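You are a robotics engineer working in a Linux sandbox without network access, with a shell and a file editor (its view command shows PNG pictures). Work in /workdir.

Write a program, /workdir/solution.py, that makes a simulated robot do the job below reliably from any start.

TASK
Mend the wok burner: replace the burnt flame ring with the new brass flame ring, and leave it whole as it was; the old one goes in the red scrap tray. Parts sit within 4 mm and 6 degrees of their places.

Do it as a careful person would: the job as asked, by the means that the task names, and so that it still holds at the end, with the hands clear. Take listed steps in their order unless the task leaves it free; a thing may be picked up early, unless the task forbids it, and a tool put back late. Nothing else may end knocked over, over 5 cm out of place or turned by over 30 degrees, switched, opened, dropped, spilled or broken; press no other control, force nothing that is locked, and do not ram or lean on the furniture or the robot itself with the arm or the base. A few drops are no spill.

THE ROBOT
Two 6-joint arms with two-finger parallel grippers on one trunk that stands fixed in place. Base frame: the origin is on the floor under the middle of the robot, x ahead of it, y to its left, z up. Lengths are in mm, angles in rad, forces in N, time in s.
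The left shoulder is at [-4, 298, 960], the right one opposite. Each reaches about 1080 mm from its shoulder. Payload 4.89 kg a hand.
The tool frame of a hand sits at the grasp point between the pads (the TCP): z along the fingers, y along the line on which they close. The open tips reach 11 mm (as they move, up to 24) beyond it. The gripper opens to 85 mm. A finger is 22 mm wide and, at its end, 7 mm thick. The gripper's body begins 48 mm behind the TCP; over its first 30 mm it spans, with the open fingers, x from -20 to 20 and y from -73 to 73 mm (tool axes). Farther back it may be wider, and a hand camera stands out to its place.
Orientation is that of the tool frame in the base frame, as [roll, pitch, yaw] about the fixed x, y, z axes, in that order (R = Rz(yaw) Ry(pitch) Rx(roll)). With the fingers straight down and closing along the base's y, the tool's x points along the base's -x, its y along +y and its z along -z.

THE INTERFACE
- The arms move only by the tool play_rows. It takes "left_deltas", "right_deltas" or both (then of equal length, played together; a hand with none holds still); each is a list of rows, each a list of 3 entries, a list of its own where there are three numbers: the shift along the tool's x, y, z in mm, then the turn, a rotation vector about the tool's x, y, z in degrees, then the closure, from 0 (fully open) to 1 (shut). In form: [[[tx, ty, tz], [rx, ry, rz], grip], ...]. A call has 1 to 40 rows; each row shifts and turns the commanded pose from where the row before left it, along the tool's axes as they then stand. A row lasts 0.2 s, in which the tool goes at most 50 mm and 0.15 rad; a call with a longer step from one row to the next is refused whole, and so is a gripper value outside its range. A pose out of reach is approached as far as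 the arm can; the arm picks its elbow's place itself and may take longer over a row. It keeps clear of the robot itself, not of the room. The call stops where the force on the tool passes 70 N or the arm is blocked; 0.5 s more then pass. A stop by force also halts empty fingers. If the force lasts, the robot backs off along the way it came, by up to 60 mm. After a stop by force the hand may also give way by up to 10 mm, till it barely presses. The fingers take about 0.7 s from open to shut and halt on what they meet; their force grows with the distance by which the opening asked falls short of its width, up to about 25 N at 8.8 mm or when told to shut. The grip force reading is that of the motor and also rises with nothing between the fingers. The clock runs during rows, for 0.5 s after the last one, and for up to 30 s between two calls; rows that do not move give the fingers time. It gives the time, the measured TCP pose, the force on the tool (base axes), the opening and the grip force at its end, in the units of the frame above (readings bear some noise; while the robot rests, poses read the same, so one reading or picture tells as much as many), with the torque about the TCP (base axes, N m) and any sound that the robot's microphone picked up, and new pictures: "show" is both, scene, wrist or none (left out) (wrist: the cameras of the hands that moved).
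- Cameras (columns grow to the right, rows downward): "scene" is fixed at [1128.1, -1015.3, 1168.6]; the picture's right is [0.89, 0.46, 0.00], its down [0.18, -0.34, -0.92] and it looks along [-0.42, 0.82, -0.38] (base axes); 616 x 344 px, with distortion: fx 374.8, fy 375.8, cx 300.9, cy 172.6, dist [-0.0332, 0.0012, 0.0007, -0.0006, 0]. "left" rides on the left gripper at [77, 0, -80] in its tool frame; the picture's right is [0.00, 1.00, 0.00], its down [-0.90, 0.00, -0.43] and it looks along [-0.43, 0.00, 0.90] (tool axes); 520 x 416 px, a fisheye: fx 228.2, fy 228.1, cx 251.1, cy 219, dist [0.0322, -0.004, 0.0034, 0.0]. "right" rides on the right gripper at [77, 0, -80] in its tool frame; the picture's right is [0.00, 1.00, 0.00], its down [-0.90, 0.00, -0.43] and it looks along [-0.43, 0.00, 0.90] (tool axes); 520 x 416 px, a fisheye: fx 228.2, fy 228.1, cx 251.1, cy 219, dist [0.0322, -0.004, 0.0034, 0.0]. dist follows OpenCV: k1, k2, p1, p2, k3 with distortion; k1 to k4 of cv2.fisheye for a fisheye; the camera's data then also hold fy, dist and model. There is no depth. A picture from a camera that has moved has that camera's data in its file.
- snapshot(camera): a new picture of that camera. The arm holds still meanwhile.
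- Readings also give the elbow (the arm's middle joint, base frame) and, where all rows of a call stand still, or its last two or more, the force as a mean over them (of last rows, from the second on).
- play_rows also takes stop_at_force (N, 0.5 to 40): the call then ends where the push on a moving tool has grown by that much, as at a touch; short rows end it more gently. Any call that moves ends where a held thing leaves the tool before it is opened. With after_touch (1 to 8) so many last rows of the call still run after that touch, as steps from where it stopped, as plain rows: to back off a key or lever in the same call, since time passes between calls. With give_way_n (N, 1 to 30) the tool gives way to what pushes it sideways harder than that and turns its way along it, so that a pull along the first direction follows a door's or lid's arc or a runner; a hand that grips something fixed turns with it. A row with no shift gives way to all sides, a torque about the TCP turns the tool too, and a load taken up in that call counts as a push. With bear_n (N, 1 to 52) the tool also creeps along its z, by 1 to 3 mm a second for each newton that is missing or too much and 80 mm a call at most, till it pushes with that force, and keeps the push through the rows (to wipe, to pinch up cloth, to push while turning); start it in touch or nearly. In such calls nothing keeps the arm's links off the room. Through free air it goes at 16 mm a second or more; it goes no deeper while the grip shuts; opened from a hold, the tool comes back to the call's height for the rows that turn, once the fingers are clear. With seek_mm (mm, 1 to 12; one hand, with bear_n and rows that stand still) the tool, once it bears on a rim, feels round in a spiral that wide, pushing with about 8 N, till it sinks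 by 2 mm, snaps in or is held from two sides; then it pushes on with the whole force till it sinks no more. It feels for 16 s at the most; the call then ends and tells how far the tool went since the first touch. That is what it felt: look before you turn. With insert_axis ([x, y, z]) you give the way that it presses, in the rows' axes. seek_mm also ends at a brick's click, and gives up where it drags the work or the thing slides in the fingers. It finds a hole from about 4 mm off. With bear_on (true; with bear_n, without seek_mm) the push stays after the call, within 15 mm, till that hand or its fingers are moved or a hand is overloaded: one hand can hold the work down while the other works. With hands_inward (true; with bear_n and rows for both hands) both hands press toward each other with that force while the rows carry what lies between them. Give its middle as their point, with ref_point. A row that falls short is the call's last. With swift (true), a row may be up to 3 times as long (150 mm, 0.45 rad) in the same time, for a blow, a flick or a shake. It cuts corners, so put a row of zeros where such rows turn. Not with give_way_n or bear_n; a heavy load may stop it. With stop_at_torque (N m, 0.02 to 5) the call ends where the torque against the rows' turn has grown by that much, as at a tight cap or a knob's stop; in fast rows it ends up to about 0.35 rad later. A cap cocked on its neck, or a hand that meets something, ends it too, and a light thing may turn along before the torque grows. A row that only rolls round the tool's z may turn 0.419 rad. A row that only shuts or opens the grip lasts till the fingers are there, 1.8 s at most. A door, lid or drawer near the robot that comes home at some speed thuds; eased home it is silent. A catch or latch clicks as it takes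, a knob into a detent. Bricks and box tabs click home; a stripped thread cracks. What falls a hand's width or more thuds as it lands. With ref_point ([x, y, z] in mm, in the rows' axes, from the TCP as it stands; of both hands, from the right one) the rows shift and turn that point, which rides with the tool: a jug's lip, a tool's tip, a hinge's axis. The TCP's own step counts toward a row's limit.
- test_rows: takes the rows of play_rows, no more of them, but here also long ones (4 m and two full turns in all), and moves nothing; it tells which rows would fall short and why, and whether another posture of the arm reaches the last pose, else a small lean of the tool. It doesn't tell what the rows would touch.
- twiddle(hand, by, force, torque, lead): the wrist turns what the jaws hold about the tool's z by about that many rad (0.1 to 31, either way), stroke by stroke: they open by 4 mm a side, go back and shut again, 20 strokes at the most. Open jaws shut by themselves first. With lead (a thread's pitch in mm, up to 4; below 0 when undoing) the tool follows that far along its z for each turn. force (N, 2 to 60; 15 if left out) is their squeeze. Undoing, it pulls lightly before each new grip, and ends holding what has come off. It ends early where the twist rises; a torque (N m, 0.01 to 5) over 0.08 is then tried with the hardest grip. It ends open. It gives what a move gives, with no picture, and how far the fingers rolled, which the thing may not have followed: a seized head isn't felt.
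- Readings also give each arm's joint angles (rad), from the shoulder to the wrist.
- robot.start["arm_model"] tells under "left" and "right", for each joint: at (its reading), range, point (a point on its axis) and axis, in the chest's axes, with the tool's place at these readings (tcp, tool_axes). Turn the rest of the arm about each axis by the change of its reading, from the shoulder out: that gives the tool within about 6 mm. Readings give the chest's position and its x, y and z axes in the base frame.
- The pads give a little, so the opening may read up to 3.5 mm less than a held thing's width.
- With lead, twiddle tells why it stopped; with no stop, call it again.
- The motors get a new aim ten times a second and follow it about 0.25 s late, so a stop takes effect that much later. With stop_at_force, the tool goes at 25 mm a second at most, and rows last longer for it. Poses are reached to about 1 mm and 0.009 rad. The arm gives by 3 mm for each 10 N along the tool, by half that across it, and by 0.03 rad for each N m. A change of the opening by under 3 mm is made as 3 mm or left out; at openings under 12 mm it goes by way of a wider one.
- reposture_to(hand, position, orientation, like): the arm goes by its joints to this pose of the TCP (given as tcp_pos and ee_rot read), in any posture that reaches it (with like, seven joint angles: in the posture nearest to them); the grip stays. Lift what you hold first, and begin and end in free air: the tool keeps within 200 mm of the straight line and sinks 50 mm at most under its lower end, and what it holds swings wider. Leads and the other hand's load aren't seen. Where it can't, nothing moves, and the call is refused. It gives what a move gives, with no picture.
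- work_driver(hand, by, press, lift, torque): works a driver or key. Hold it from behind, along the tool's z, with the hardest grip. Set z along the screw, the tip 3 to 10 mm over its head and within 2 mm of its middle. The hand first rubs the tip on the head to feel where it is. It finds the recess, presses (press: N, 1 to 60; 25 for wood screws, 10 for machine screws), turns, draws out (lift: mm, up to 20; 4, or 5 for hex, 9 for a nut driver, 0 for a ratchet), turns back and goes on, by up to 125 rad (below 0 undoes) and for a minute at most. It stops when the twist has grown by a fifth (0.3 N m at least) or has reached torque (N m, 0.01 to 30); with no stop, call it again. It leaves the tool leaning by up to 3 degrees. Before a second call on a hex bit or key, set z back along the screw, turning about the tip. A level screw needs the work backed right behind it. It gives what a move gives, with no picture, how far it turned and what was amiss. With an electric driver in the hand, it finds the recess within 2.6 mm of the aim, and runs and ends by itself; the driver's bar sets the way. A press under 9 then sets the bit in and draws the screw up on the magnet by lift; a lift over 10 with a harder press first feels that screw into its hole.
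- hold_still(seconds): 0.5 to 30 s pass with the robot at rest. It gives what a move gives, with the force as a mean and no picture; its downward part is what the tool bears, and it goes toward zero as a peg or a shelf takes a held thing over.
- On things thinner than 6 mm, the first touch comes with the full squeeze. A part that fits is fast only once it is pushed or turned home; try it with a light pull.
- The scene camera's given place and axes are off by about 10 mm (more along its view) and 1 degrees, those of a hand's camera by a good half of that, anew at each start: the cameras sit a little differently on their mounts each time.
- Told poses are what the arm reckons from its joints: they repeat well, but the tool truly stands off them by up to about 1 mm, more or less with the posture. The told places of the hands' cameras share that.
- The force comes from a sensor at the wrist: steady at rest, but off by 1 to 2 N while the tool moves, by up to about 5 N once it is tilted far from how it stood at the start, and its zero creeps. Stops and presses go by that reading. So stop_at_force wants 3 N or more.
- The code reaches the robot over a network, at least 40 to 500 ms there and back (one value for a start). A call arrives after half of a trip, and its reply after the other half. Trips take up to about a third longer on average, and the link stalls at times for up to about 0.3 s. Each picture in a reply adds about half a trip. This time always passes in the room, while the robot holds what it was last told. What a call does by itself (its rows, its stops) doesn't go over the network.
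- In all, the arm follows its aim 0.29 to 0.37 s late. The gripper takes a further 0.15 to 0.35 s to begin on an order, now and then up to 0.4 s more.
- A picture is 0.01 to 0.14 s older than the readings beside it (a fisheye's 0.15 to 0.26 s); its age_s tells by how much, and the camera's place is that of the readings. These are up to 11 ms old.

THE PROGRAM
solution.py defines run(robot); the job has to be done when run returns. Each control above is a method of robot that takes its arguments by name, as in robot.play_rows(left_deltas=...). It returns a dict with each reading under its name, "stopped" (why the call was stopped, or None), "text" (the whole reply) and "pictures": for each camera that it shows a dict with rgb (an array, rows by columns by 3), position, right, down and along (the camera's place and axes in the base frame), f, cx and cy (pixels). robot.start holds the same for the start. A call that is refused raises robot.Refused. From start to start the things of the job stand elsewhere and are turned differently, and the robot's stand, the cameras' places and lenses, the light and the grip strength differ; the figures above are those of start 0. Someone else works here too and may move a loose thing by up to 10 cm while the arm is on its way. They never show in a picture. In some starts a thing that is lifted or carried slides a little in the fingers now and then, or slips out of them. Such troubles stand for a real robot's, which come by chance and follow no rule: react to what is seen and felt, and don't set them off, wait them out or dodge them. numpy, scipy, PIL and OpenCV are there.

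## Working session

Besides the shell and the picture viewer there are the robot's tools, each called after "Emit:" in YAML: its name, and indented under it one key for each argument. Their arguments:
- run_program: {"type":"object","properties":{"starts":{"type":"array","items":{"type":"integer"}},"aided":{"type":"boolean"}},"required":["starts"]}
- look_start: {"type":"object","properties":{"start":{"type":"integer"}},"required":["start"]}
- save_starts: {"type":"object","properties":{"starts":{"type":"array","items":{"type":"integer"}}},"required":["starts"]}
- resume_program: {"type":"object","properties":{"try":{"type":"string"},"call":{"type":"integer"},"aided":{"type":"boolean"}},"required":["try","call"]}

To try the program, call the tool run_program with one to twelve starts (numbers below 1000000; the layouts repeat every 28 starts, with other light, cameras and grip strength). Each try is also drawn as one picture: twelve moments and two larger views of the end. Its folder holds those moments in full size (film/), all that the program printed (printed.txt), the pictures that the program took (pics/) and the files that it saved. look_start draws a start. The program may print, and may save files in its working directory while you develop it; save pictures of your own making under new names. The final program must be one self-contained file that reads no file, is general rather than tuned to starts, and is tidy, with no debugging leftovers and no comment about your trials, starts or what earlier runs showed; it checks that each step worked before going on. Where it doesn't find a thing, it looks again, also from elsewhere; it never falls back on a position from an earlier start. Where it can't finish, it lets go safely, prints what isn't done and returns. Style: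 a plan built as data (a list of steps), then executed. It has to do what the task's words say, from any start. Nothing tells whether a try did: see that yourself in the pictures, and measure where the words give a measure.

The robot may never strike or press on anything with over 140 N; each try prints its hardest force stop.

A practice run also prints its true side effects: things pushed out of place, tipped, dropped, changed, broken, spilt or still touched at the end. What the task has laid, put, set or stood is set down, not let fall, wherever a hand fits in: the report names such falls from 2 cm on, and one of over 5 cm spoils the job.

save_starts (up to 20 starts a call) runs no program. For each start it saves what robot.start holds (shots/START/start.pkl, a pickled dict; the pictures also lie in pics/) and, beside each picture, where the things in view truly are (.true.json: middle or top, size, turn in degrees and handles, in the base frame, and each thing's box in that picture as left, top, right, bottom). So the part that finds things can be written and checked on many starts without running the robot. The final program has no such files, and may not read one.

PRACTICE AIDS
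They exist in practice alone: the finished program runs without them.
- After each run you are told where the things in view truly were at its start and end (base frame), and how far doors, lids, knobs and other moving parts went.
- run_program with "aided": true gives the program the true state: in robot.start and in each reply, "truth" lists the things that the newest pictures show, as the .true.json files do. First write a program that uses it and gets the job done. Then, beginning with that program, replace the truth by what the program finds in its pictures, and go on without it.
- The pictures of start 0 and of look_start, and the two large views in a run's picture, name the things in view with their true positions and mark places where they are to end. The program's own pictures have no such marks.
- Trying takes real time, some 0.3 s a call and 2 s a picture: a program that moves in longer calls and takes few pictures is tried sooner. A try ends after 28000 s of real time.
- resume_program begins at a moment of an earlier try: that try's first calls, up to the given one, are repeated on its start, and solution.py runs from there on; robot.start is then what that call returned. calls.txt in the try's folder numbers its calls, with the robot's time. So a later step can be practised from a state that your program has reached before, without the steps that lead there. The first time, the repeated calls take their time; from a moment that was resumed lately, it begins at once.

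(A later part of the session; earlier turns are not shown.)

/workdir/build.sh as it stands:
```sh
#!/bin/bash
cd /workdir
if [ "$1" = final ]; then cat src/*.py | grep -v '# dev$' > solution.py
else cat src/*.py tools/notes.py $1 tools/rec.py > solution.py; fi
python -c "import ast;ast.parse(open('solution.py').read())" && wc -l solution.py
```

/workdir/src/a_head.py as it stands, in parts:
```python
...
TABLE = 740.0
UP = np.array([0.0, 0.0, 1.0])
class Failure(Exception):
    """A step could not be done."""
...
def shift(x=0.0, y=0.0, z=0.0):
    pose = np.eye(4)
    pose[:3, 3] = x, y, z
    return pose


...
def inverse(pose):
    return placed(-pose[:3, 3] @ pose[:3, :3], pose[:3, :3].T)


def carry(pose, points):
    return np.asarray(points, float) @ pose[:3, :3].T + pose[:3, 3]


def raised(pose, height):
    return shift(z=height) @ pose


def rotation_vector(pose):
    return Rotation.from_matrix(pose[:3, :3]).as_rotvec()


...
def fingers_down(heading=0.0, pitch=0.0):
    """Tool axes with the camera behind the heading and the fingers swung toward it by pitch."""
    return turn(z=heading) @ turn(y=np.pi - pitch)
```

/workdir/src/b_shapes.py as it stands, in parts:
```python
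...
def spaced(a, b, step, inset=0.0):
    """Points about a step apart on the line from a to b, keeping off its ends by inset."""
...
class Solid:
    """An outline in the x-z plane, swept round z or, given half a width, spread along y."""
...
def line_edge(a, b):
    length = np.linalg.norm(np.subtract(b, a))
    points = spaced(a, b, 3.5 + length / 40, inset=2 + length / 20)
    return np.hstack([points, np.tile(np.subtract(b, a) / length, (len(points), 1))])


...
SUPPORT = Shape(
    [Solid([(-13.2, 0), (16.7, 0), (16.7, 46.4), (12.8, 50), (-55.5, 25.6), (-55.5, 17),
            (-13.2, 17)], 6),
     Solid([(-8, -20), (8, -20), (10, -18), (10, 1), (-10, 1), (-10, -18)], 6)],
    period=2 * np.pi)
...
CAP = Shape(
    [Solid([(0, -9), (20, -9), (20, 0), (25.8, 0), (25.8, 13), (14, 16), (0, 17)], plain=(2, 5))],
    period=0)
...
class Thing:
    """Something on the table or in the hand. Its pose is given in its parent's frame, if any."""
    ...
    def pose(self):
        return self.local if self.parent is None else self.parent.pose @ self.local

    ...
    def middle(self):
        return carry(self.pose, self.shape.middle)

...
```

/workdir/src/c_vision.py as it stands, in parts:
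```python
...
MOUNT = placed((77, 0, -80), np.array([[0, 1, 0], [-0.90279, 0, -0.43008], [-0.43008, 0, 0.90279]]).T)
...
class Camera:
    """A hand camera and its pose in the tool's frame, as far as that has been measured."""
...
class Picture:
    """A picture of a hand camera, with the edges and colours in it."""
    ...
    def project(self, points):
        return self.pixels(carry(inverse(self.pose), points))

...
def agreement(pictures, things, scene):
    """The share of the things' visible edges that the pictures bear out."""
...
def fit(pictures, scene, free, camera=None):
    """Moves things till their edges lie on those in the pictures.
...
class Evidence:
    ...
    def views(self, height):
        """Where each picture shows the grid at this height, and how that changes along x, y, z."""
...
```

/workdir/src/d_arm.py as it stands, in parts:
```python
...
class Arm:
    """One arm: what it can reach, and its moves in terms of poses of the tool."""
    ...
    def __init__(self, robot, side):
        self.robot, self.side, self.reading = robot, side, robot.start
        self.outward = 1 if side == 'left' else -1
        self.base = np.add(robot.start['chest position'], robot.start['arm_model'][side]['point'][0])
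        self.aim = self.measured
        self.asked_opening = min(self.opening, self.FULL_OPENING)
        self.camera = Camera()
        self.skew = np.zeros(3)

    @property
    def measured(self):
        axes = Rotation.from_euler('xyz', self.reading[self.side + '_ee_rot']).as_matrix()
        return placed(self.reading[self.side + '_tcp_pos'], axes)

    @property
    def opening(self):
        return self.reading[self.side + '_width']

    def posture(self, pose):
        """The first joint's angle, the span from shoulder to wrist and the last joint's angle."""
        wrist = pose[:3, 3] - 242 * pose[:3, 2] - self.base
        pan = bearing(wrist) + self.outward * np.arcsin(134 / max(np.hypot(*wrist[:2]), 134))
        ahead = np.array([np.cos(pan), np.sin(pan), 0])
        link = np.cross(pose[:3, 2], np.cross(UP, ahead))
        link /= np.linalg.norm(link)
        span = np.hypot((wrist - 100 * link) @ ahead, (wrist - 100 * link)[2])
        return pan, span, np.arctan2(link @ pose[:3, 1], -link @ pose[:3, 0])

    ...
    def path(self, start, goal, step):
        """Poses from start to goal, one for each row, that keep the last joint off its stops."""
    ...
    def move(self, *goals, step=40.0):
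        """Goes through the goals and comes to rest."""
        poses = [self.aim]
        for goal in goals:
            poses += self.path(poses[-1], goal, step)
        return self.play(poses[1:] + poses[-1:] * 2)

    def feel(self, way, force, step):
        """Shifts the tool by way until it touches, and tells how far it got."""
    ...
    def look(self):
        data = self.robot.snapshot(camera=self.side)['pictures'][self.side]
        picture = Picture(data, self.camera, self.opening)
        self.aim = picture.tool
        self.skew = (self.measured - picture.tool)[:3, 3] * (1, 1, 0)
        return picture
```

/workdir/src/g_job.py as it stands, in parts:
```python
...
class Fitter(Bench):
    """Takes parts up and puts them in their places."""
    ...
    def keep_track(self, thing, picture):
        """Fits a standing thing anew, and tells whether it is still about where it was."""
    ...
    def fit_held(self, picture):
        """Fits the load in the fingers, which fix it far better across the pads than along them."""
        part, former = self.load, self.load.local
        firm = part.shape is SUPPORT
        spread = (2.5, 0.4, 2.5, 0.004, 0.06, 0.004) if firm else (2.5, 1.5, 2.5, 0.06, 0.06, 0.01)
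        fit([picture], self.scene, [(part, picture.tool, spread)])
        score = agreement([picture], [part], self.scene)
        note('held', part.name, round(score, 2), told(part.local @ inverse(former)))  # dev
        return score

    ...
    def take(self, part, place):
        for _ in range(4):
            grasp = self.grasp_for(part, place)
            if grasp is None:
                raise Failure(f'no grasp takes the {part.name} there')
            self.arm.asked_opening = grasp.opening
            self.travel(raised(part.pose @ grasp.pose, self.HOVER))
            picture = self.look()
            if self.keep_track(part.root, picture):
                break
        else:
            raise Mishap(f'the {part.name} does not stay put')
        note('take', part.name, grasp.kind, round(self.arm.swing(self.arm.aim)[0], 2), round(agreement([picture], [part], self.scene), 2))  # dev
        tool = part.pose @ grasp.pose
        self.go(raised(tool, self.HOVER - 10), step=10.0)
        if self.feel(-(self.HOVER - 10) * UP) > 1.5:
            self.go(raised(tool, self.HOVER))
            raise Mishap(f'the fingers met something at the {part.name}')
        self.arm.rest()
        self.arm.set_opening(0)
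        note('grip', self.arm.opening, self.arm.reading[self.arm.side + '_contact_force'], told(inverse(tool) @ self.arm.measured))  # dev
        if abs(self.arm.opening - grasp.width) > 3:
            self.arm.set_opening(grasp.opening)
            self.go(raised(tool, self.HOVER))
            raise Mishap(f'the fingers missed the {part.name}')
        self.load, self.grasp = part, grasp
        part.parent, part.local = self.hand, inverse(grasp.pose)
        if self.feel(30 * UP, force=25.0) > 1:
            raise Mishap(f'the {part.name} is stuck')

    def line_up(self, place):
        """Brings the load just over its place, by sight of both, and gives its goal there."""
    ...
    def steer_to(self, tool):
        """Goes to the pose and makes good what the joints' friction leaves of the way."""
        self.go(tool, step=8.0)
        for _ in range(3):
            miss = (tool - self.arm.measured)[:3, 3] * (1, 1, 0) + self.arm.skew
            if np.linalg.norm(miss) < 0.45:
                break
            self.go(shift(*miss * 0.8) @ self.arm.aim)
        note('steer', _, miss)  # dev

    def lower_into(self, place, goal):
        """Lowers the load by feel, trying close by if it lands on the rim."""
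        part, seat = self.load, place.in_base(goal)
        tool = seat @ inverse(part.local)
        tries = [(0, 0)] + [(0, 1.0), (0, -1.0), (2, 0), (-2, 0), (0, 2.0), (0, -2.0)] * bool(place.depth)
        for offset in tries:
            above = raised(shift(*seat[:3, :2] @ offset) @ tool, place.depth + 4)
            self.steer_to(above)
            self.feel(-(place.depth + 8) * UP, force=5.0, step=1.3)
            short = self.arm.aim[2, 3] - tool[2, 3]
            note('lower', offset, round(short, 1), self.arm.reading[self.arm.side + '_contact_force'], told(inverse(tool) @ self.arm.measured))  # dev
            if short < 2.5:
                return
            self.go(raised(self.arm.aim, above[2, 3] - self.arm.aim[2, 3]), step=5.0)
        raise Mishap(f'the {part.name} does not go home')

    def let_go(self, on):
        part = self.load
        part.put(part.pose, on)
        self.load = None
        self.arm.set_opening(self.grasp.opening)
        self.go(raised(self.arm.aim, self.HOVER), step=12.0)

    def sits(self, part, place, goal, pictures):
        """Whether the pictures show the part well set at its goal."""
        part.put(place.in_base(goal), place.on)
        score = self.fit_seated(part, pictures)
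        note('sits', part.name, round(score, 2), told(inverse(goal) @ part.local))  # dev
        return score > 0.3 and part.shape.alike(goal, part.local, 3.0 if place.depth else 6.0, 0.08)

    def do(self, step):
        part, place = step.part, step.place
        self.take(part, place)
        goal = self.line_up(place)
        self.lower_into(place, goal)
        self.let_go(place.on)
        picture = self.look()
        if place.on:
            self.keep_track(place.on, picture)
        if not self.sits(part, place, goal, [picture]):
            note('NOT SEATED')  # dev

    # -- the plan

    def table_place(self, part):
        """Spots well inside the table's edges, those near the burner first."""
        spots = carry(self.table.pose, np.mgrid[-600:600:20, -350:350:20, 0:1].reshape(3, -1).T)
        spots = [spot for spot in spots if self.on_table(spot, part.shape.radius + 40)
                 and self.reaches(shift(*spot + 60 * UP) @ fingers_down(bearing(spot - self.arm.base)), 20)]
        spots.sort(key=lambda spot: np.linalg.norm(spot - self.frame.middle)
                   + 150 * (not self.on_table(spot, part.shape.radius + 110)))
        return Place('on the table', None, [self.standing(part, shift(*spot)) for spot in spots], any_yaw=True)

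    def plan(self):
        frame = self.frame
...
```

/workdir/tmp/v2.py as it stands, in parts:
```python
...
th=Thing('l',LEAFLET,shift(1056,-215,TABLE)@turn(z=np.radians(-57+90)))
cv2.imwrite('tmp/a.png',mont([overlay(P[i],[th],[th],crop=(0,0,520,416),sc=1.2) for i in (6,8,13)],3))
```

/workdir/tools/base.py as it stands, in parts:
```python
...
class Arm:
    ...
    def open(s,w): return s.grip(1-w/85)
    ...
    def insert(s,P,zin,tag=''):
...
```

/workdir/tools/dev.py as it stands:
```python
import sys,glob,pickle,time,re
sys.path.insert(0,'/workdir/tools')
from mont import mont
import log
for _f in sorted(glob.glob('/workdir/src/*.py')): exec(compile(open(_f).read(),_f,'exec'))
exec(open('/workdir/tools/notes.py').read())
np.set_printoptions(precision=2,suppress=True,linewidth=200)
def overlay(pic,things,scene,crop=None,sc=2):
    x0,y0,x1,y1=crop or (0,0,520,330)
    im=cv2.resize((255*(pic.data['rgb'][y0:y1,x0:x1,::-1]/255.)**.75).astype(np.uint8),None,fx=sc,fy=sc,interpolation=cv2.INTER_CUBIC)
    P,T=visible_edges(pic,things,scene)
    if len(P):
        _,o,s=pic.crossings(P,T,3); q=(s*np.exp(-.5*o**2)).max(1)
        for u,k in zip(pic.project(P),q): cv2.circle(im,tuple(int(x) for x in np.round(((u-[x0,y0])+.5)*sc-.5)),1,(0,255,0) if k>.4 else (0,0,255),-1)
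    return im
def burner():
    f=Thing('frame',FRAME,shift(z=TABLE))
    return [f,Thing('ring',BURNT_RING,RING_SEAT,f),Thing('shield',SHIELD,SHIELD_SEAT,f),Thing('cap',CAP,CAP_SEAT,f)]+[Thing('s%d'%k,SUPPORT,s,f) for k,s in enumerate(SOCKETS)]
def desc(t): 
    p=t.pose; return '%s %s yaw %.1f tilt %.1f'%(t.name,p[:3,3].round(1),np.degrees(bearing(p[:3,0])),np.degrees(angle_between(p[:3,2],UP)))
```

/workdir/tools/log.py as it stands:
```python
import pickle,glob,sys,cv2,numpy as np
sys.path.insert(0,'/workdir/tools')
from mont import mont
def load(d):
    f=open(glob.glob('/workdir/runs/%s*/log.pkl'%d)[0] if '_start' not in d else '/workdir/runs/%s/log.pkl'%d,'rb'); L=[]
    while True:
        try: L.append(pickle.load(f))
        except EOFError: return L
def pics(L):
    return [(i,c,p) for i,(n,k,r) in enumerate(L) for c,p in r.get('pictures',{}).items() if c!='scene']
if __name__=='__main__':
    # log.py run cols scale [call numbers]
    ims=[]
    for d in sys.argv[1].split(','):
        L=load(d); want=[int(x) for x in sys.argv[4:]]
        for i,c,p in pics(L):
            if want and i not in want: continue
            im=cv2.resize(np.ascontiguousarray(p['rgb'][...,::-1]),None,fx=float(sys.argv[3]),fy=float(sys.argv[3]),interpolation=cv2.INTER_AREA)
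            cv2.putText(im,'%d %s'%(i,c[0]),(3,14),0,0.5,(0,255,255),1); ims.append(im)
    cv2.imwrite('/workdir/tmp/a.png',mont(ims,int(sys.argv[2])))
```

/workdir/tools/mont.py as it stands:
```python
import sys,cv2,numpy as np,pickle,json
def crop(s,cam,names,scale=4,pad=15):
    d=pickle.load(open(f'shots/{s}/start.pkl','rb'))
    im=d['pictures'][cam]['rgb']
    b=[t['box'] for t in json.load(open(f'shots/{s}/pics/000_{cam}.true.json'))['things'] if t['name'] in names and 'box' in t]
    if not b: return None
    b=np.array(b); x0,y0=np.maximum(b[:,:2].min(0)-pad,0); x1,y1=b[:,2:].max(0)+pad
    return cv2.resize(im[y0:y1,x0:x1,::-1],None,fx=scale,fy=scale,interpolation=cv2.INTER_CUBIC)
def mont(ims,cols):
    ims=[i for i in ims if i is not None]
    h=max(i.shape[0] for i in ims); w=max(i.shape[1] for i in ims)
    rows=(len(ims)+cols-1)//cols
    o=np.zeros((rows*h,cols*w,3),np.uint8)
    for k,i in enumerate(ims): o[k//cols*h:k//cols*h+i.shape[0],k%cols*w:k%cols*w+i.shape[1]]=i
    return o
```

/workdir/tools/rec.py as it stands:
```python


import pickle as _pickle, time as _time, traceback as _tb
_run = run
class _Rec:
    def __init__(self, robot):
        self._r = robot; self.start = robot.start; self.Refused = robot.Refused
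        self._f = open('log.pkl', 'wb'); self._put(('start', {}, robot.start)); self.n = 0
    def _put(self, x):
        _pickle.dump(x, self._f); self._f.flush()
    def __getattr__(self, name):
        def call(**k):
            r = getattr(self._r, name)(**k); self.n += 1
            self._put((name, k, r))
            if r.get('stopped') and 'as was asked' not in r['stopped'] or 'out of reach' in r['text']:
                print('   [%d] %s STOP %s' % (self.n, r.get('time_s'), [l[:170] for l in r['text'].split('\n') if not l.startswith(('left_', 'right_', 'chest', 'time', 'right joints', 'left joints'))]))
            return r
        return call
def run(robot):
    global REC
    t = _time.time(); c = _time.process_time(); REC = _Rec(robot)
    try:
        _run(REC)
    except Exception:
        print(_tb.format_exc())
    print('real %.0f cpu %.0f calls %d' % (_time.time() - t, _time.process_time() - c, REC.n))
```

```bash
cd /workdir; cat > tools/notes.py <<'E'

def told(pose):
    if pose is None: return None
    return '<%.1f %.1f %.1f|%.1f %.1f %.1f>' % (*pose[:3, 3], *np.degrees(rotation_vector(pose)))
NOTES = None
def note(*a):
    print('[%d]' % REC.n if globals().get('REC') else '', *[np.round(x, 1) if isinstance(x, np.ndarray) else round(x, 2) if isinstance(x, float) else x for x in a], flush=True, file=NOTES)
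np.set_printoptions(legacy='1.25', suppress=True)
E
python - <<'E'
s=open('tools/rec.py').read()
s=s.replace("    global REC\n","    global REC, NOTES\n    NOTES = open('notes.txt', 'w')\n").replace("                print('   [%d] %s STOP %s' % (self.n, r.get('time_s'),","                note('%s STOP %s' % (r.get('time_s'),")
open('tools/rec.py','w').write(s)
E
cat > tools/replay.py <<'E'
# replays a logged try offline; hooks can be set before calling go()
from dev import *
import dev
class Fake:
    class Refused(Exception): pass
    def __init__(s,L,stop=None): s.L=L; s.n=0; s.start=L[0][2]; s.stop=stop
    def __getattr__(s,name):
        def call(**k):
            if s.n+1>=len(s.L) or (s.stop and s.n>=s.stop): raise StopIteration
            if s.L[s.n+1][0]!=name:
                if name=='snapshot':
                    while s.L[s.n+1][0]!=name: s.n+=1
                else: return s.last
            s.n+=1; r=s.L[s.n][2]
            if name!='snapshot': s.last=r
            return r
        return call
def go(run_,stop=None):
    dev.REC=Fake(log.load(run_),stop)
    try: dev.run(dev.REC)
    except StopIteration: pass
E
grep -E "search|mount|held pan|lower|grip" runs/014_start1/printed.txt | cut -c1-200 | head -48
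cat > tmp/r1.py <<'E'
import sys; sys.path.insert(0,'tools')
from replay import *
import copy
S=[]
old=Fitter.fit_held
def hook(self,pic):
    before=self.load.local; r=old(self,pic)
    S.append((dev.REC.n,self.load.name,pic.data,self.arm.camera.mount,self.arm.opening,before,self.load.local))
    return r
Fitter.fit_held=hook; dev.note=lambda *a:0
go(sys.argv[1]); pickle.dump(S,open('tmp/held_%s.pkl'%sys.argv[1],'wb'))
E
(python tmp/r1.py 014_start0 & python tmp/r1.py 014_start1; wait)
cat > tmp/r2.py <<'E'
import sys; sys.path.insert(0,'tools')
from dev import *
ims=[]
for r in ('014_start0','014_start1'):
  for n,name,d,m,w,b,a in pickle.load(open('tmp/held_%s.pkl'%r,'rb')):
    if 'support' not in name: continue
    p=Picture(d,Camera(m),w); t=Thing(name,SUPPORT,p.tool@b)
    im=np.vstack([overlay(p,[t],[t],crop=(225,195,280,275),sc=5),overlay(p,[Thing('',CAP,shift(z=5000))],[t],crop=(225,195,280,275),sc=5)]); cv2.putText(im,'%d %s'%(n,told(a@inverse(b))[:16]),(3,14),0,.5,(0,255,255)); ims.append(im)
cv2.imwrite('tmp/a.png',mont(ims[3:6]+ims[9:12],6))
E
python tmp/r2.py
```

```text
[4] search burner frame [0.51, 0.5, 0.45, 0.24] <791.5 321.9 749.3|0.0 -0.0 102.4>
[9] mount <1.9 -0.2 6.5|0.1 0.1 0.4> ['<797.6 323.2 740.0|0.0 -0.0 103.2>']
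[9] search slotted block [0.73, 0.34, 0.15, 0.19] <538.1 399.5 740.8|0.0 0.0 90.3>
[9] search brass flame ring [0.66, 0.32, 0.41, 0.14] <528.5 220.9 743.3|0.0 0.0 0.0>
[9] search scrap tray [0.71, 0.55, 0.33, 0.34] <1097.3 272.8 740.3|-0.1 0.1 141.8>
[9] mount <2.5 -1.9 7.1|-0.1 -0.0 0.4> ['<797.7 322.9 739.7|0.0 -0.0 103.2>', '<538.7 399.3 740.1|0.0 -0.0 90.1>', '<529.3 219.2 740.3|0.0 -0.0 -0.0>', '<1098.4 271.4 740.0|-0.0 0.0 141.8>']
[9] search table [0.4, 0.61, 0.38, 0.23] <820.3 470.0 738.3|0.0 0.2 0.1>
[9] search leaflet [0.5, 0.49, 0.6, 0.51] <790.8 655.1 740.1|-0.1 -0.0 75.9>
[15] mount <2.2 -1.6 7.0|-0.1 0.0 0.3> ['<797.8 323.4 739.6|0.0 0.0 103.2>', '<538.8 399.1 740.1|0.0 -0.0 90.1>', '<529.5 218.9 740.5|0.0 0.0 -0.0>', '<1099.6 271.6 739.9|-0.0 0.0 141.9>']
[21] grip 12.0 [0.6, -0.3, 0.7] <0.1 -0.1 -0.3|-0.1 -0.0 -0.1>
[26] held pan support 1 0.63 <-0.6 0.1 0.5|-0.1 -0.7 -0.0>
[28] lower (0, 0) 0.2 [0.6, 0.1, -1.9] <0.1 -0.2 -0.2|-0.2 0.4 0.3>
[39] grip 12.0 [1.0, 0.0, 0.1] <-0.2 0.3 0.2|-0.1 0.1 0.1>
[44] held pan support 2 0.73 <-0.7 0.1 0.0|-0.0 -0.6 0.0>
[46] lower (0, 0) 0.1 [0.8, 0.6, -1.6] <-0.2 0.8 -0.1|0.1 0.2 0.2>
[57] grip 12.0 [0.6, -0.1, -0.1] <0.1 -0.3 -0.8|0.1 0.1 -0.1>
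[62] held pan support 3 0.68 <-0.0 -0.2 0.8|0.1 -0.8 -0.0>
[64] lower (0, 0) 0.3 [0.7, 0.3, -2.3] <-0.3 0.7 -0.3|0.0 -0.0 0.1>
[73] grip 51.6 [0.4, 0.2, 0.8] <0.1 0.9 -0.1|0.0 0.2 -0.1>
[80] lower (0, 0) 0.3 [0.9, 0.3, 0.4] <0.2 0.3 -0.3|0.1 -0.2 0.1>
[89] grip 4.3 [0.4, 0.7, 0.7] <0.4 0.2 0.3|0.3 0.1 -0.1>
[96] lower (0, 0) 0.1 [0.8, 0.6, 0.6] <0.1 0.8 -0.1|0.2 -0.1 0.5>
[105] grip 24.4 [0.3, -0.7, 4.4] <-0.3 -0.3 0.1|-0.2 0.1 -0.3>
[115] lower (0, 0) -0.5 [0.4, -0.2, 0.2] <-0.3 -0.4 0.9|0.0 -0.2 0.1>
[126] grip 25.2 [-1.0, -0.6, 1.3] <0.2 -0.3 0.3|-0.1 0.3 -0.0>
[133] lower (0, 0) -0.5 [0.9, 0.5, -2.2] <-0.2 -0.5 0.5|0.3 0.0 0.2>
[144] grip 4.8 [1.2, 0.7, -0.2] <0.4 -0.1 0.5|0.2 -0.1 -0.4>
[152] lower (0, 0) 0.1 [0.8, 0.3, 0.4] <0.1 -0.3 -0.1|0.0 -0.0 0.3>
[163] grip 51.6 [0.5, -0.1, 2.7] <-0.1 -0.0 -0.5|-0.1 -0.1 0.1>
[170] lower (0, 0) 0.4 [0.8, 0.6, 0.5] <-0.2 -0.4 -0.4|-0.7 0.3 0.0>
[181] grip 12.0 [-0.2, 0.6, 0.2] <0.6 0.1 0.1|-0.2 -0.1 0.1>
[186] held pan support 3 0.72 <1.1 -0.3 -1.5|-0.0 0.6 -0.1>
[191] lower (0, 0) 0.5 [0.0, 0.6, -1.2] <-0.3 0.4 -0.5|0.1 -0.1 0.1>
[202] grip 12.0 [1.2, 1.1, 0.6] <-0.0 0.3 0.1|0.1 -0.2 0.3>
[207] held pan support 2 0.7 <-2.5 -0.2 0.6|-0.0 -0.4 0.0>
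[209] lower (0, 0) 16.1 [2.7, 2.3, -0.3] <-1.7 -0.7 -16.1|-0.2 -0.3 0.0>
[212] lower (0, 1.0) 15.7 [3.0, 2.3, -0.6] <-1.4 -1.7 -15.7|-0.2 -0.6 0.0>
[218] lower (0, -1.0) 16.2 [2.7, 2.6, -0.9] <-1.1 0.5 -16.2|-0.2 -0.4 0.0>
[221] lower (2, 0) 18.4 [0.5, 0.6, -2.1] <1.5 -0.9 -18.4|-0.1 -0.2 0.0>
[224] lower (-2, 0) -1.0 [1.5, 1.4, -1.7] <-2.9 -0.8 1.0|-0.1 -0.2 0.0>
[235] grip 12.0 [0.7, 0.4, 0.4] <0.6 0.3 0.3|-0.1 0.1 0.0>
[238] held pan support 1 0.56 <-1.8 -0.0 -0.4|-0.0 0.2 0.1>
[243] lower (0, 0) 15.9 [0.5, 0.0, -2.0] <-0.9 0.7 -15.9|-0.3 -0.0 -0.1>
[249] lower (0, 1.0) 14.5 [3.9, -2.1, -3.2] <-1.1 -0.5 -14.5|-0.6 -0.2 0.0>
[252] lower (0, -1.0) 16.2 [0.4, -0.2, -1.3] <-0.9 1.3 -16.2|-0.4 0.1 -0.1>
[255] lower (2, 0) 18.5 [-0.2, -1.6, -1.1] <1.0 0.4 -18.5|-0.3 -0.0 -0.1>
[259] lower (-2, 0) -0.2 [0.6, 1.1, -0.9] <-2.6 0.3 0.3|-0.3 0.1 0.0>
```

View /workdir/tmp/a.png

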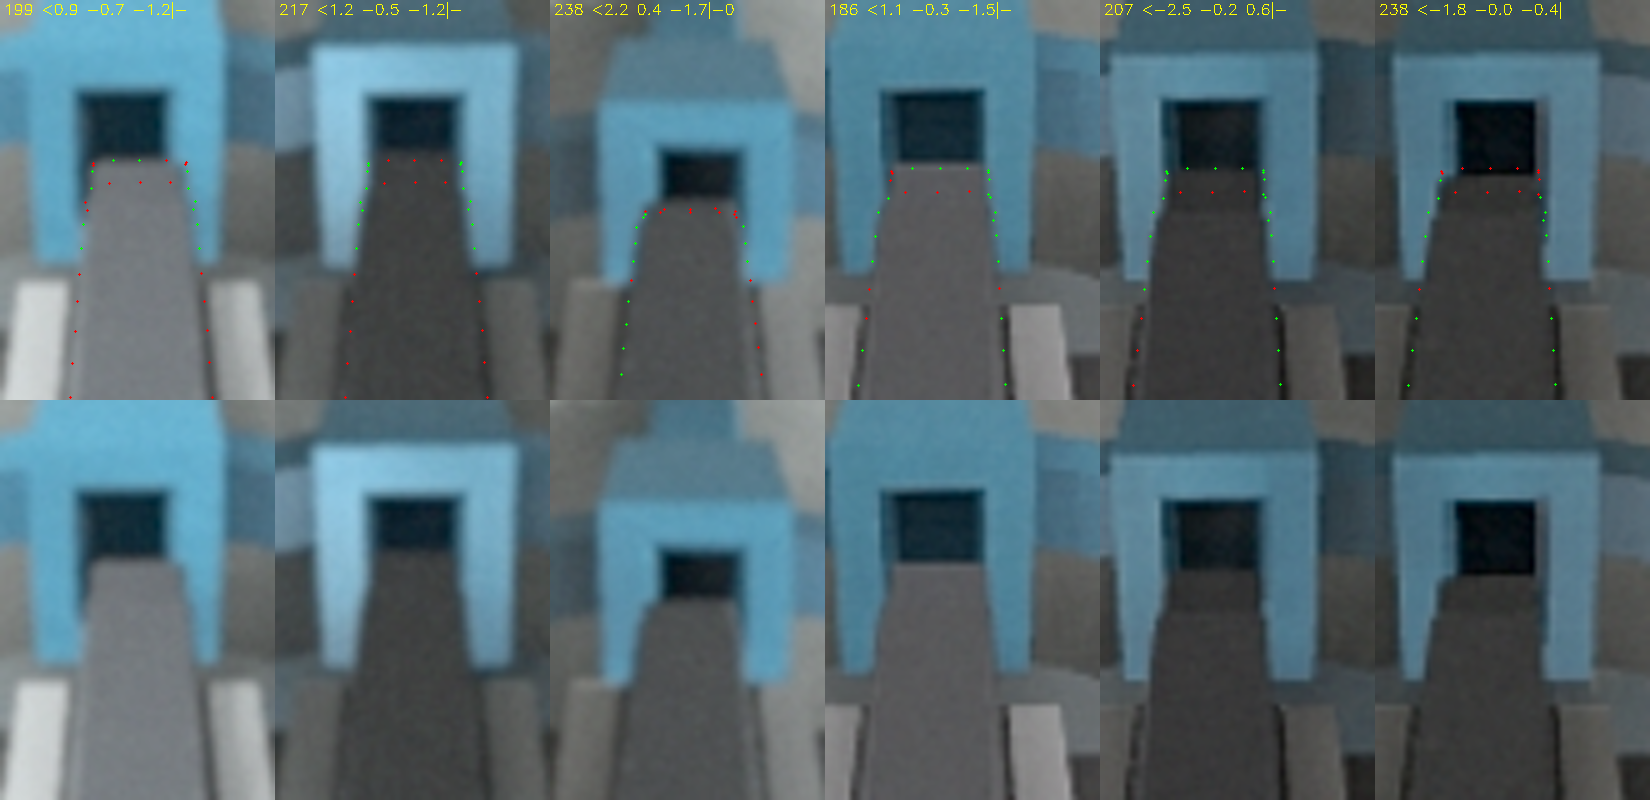

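```bash
cd /workdir; grep -E "held pan" runs/014_start0/printed.txt | head -3; cat > tmp/side.py <<'E'
def run(robot):
    import pickle
    a=Arm(robot,'right'); l=Arm(robot,'left'); a.asked_opening=0
    a.move(raised(a.aim,120)); a.move(shift(560,-100,950)@fingers_down(0))
    a.look()
    for k,(h,p,d) in enumerate(((-np.pi/2,0.95,125),(-np.pi/2-0.5,0.95,125),(-np.pi/2+0.5,0.95,125))):
        ax=fingers_down(h,p); cam=ax@MOUNT; sight=cam[:3,:3]@(0,-np.sin(0.1),np.cos(0.1))
        t=shift(*np.array([570,-100,915])-(d+25)*sight-cam[:3,3])@ax
        l.move(shift(0,60,0)@t,t); l.look()
E
./build.sh tmp/side.py
```

```text
[26] held pan support 1 0.55 <-1.5 -0.1 2.0|0.1 2.9 0.1>
[47] held pan support 2 0.61 <-0.8 -0.1 0.7|0.1 -0.4 0.0>
[67] held pan support 3 0.61 <-0.2 0.1 -0.4|-0.0 -0.3 0.0>
1281 solution.py
```

Emit:
resume_program:
  try: "014_start0"
  call: 25

```text
start 0: the program ran to its end; ended at 87 s after 9 calls; force stops 0; side effects: burner support0 is still touched; picture: runs/015_start0/film.png
truly, at the start (base frame, mm): wok burner frame middle [836.0, -240.0, 782.0], turned -60.0 degrees; wind shield middle [844.0, -236.0, 821.0], turned -60.0 degrees; brass flame ring middle [568.0, -92.0, 751.0], turned 34.0 degrees; burner cap middle [844.0, -236.0, 826.0], turned -60.0 degrees; pan support middle [917.0, -194.0, 840.0], turned 30.0 degrees; pan support middle [771.0, -193.0, 840.0], turned 150.0 degrees; pan support middle [843.0, -321.0, 840.0], turned -90.0 degrees; burnt flame ring middle [844.0, -236.0, 811.0], turned -60.0 degrees; red scrap tray top [1030.0, -440.0, 744.0], turned -41.0 degrees; slotted block middle [700.0, 7.0, 753.0], turned -45.0 degrees
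truly, at the end (base frame, mm): wok burner frame middle [836.0, -240.0, 782.0], turned -60.0 degrees; wind shield middle [844.0, -236.0, 821.0], turned -60.0 degrees; brass flame ring middle [568.0, -92.0, 751.0], turned 34.0 degrees; burner cap middle [844.0, -236.0, 826.0], turned -60.0 degrees; pan support middle [582.0, -100.0, 932.0], turned 180.0 degrees; pan support middle [771.0, -193.0, 840.0], turned 150.0 degrees; pan support middle [843.0, -321.0, 840.0], turned -90.0 degrees; burnt flame ring middle [844.0, -236.0, 811.0], turned -60.0 degrees; red scrap tray top [1030.0, -440.0, 744.0], turned -41.0 degrees; slotted block middle [700.0, 7.0, 753.0], turned -45.0 degrees
real 25 cpu 0 calls 9
```

```bash
cd /workdir; cat > tmp/r3.py <<'E'
import sys; sys.path.insert(0,'tools')
from dev import *
L=log.load('015_start0'); P=log.pics(L); P=[x for x in P if x[0]>0]
m=pickle.load(open('tmp/held_014_start0.pkl','rb'))[0][3]
r=Picture(P[0][2],Camera(m),12); t=Thing('s',SUPPORT,r.tool@inverse(shift(z=33)@fingers_down(np.pi)))
ims=[cv2.resize(overlay(r,[t],[t],crop=(190,200,320,400),sc=4),None,fx=1,fy=1)]
cam=Camera(); pics=[Picture(p,cam,85) for i,c,p in P[1:]]
for p in pics[:1]:
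    res=0.11; a=np.arange(-62,28,res); b=np.arange(58,-30,-res)
    G=np.stack([a[None,:]+0*b[:,None],-6+0*a[None,:]+0*b[:,None],b[:,None]+0*a[None,:]],-1)
    uv=p.project(carry(t.pose,G)).astype(np.float32); im=cv2.remap(p.data['rgb'][...,::-1].copy(),uv[...,0],uv[...,1],cv2.INTER_CUBIC); im=(255*(im/255.)**.6).astype(np.uint8)
    for s in SUPPORT.solids: cv2.polylines(im,[np.round(np.c_[(s.outline[:,0]+62)/res,(58-s.outline[:,1])/res]).astype(np.int32)],True,(0,0,255),1)
    ims.append(im)
cv2.imwrite('tmp/a.png',np.hstack(ims))
E
python tmp/r3.py
```

```text
(no output)
```

View /workdir/tmp/a.png

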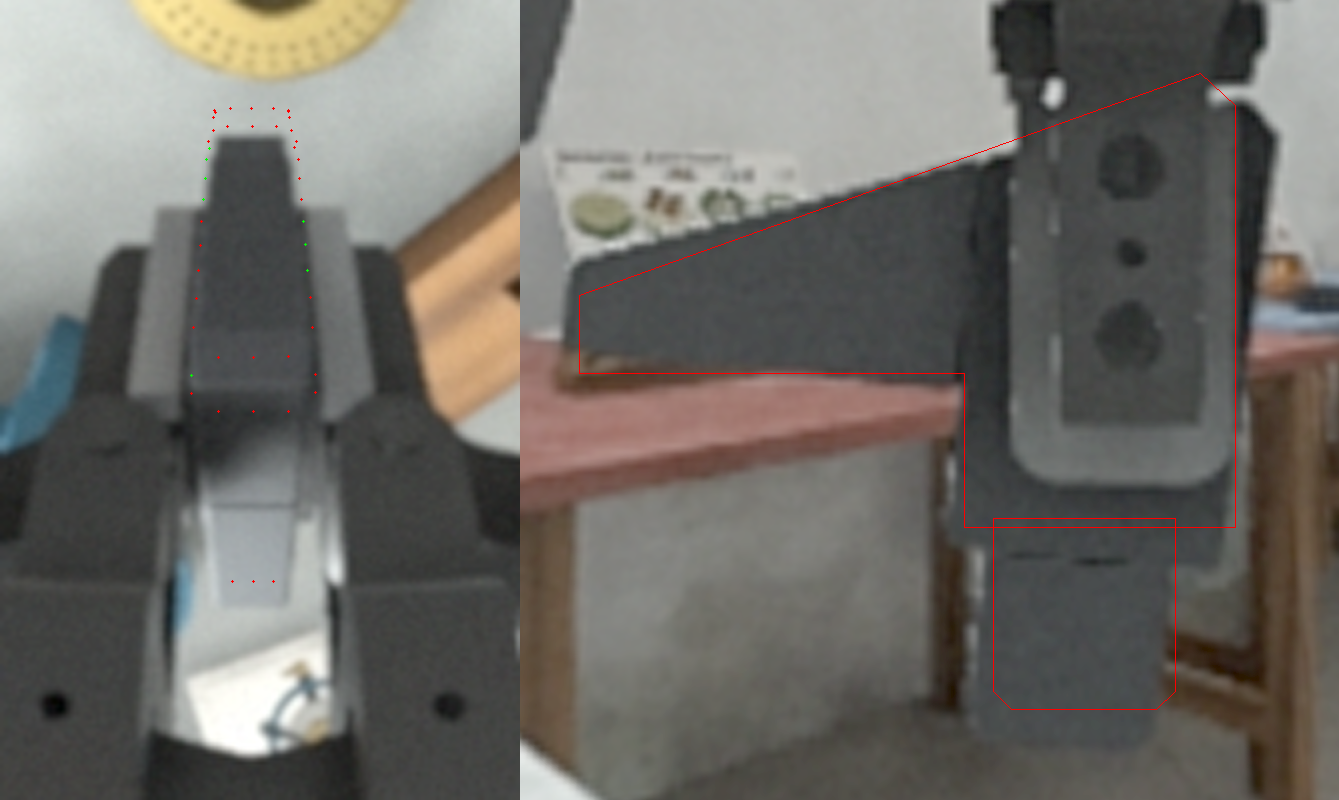

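```bash
cd /workdir; python - <<'E'
s=open('src/b_shapes.py').read()
s=s.replace("""    [Solid([(-13.2, 0), (16.7, 0), (16.7, 46.4), (12.8, 50), (-55.5, 25.6), (-55.5, 17),
            (-13.2, 17)], 6),""","""    [Solid([(-14, 0), (14, 0), (17, 46.2), (13, 50), (-55.7, 25.8), (-55.7, 17), (-14, 17)], 6),""")
s=s.replace("points = spaced(a, b, 3.5 + length / 40, inset=2 + length / 20)","points = spaced(a, b, min(length / 6, 4 + length / 40) if length > 8 else 4, inset=2 + length / 20)")
open('src/b_shapes.py','w').write(s)
E
cat > tmp/r4.py <<'E'
import sys; sys.path.insert(0,'tools')
from dev import *
H=[x for r in ('014_start0','014_start1') for x in pickle.load(open('tmp/held_%s.pkl'%r,'rb')) if 'support' in x[1]]
H.append((0,'s',log.pics(log.load('015_start0'))[-4][2],H[0][3],12,H[0][5],None))
ims=[]
for n,name,d,m,w,b,a in H:
    p=Picture(d,Camera(m),w); t=Thing(name,SUPPORT,p.tool@b)
    fit([p],[t],[(t,p.tool,(2.5,.4,2.5,.004,.07,.004))]); print(n,told(inverse(p.tool)@t.pose@inverse(b)),round(agreement([p],[t],[t]),2))
    ims.append(overlay(p,[t],[t],crop=(228,205,274,365),sc=3))
cv2.imwrite('tmp/a.png',np.hstack(ims))
L=log.load('014_start1'); S=[]
for i,(n,k,r) in enumerate(L):
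    if n=='snapshot' and 'left' in r['pictures'] and L[i-1][0]=='play_rows':
        p=Picture(r['pictures']['left'],Camera(),85); S.append(np.array(L[i-1][2]['left_tcp_pos'])-p.tool[:3,3])
print(np.mean(S,0),np.std(S,0))
E
python tmp/r4.py
```

```text
26 <-1.1 -0.1 1.4|0.0 3.3 0.1> 0.6
47 <-0.2 -0.1 0.1|0.1 -0.0 0.0> 0.64
67 <0.1 0.0 -0.7|0.0 0.1 0.0> 0.64
199 <0.5 -0.5 -1.0|-0.2 0.3 -0.1> 0.58
217 <1.0 -0.3 -1.0|-0.2 0.8 -0.0> 0.54
238 <2.0 0.4 -1.7|-0.0 0.9 0.1> 0.6
26 <-0.1 0.1 -0.1|-0.1 -0.2 -0.1> 0.66
44 <-0.4 0.1 -0.4|0.0 -0.3 0.0> 0.75
62 <0.2 -0.2 0.5|0.1 -0.4 -0.0> 0.72
186 <1.1 -0.4 -1.6|-0.1 1.0 -0.1> 0.73
207 <-0.0 -0.1 -1.3|-0.0 0.8 0.0> 0.76
238 <-0.5 0.0 -1.1|-0.1 0.5 -0.0> 0.51
0 <-0.9 0.4 1.0|0.2 3.2 0.0> 0.52
[ 0.31 -0.15  0.2 ] [0.18 0.16 0.17]
```

View /workdir/tmp/a.png

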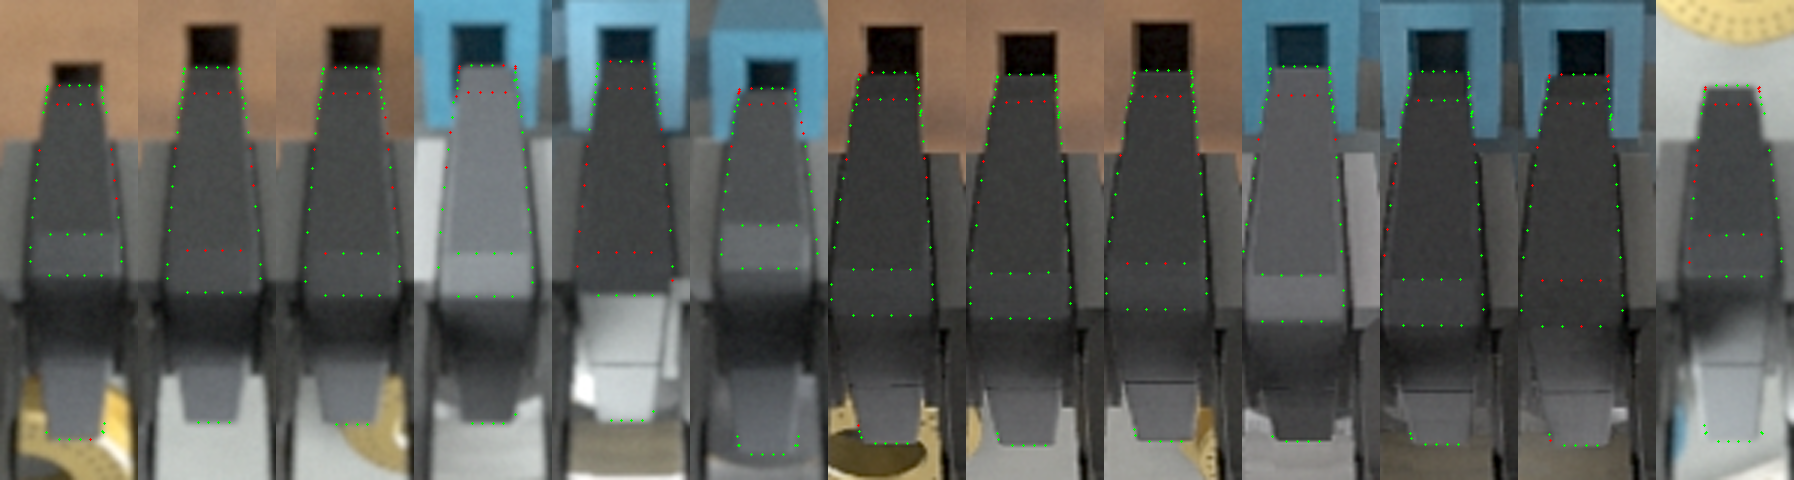

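```bash
cd /workdir; python - <<'E'
s=open('src/d_arm.py').read()
s=s.replace("self.skew = (self.measured - picture.tool)[:3, 3] * (1, 1, 0)","self.skews.append((self.measured - picture.tool)[:3, 3])")
s=s.replace("        self.skew = np.zeros(3)\n","        self.skews = []\n")
s=s.replace('''    @property
    def opening(self):''','''    @property
    def position(self):
        """The TCP as read, less the reading's steady offset from the cameras' told places."""
        return self.measured[:3, 3] - np.median(self.skews, axis=0)

    @property
    def force(self):
        return np.array(self.reading[self.side + '_contact_force'])

    @property
    def opening(self):''')
open('src/d_arm.py','w').write(s)
s=open('src/g_job.py').read()
s=s.replace("""        for _ in range(3):
            miss = (tool - self.arm.measured)[:3, 3] * (1, 1, 0) + self.arm.skew
            if np.linalg.norm(miss) < 0.45:
                break
            self.go(shift(*miss * 0.8) @ self.arm.aim)
        note('steer', _, miss)  # dev
""","""        for _ in range(2):
            miss = (tool[:3, 3] - self.arm.position) * (1, 1, 0)
            note('   steer', miss)  # dev
            if np.linalg.norm(miss) < 0.55:
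                break
            self.go(shift(*miss * 0.7) @ self.arm.aim)
""")
s=s.replace("""            self.feel(-(place.depth + 8) * UP, force=5.0, step=1.3)
""","""            free = self.arm.force
            self.feel(-(place.depth + 8) * UP, force=5.0, step=1.3)
""").replace("self.arm.reading[self.arm.side + '_contact_force'], told(inverse(tool) @ self.arm.measured))  # dev\n            if short","'F', (self.arm.force - free) @ seat[:3, :3], 'at', (self.arm.position - tool[:3, 3]) @ seat[:3, :3])  # dev\n            if short")
s=s.replace("(2.5, 0.4, 2.5, 0.004, 0.06, 0.004)","(2.5, 0.4, 2.5, 0.004, 0.08, 0.004)")
i=s.index("    def do(self, step):"); j=s.index("    # -- the plan")
s=s[:i]+'''    def do(self, step):
        part, place = step.part, step.place
        for _ in range(4):
            try:
                if not self.load:
                    self.take(part, place)
                goal = self.line_up(place)
                self.lower_into(place, goal)
                self.let_go(place.on)
                picture = self.look()
                if place.on:
                    self.keep_track(place.on, picture)
                if not self.sits(part, place, goal, [picture]):
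                    note('NOT SEATED')  # dev
                return
            except Slip:
                self.go(raised(self.arm.aim, 60))
                self.views(np.r_[part.middle[:2], TABLE + 30], [(330, 0, 0.2), (280, 1.6, 0.1), (280, -1.6, 0.1), (250, 0.5, 0.6)])
                raise
            except Mishap as mishap:
                note('MISHAP', mishap)  # dev
        raise Failure('no luck')

'''+s[j:]
open('src/g_job.py','w').write(s)
E
./build.sh
```

```text
1292 solution.py
```

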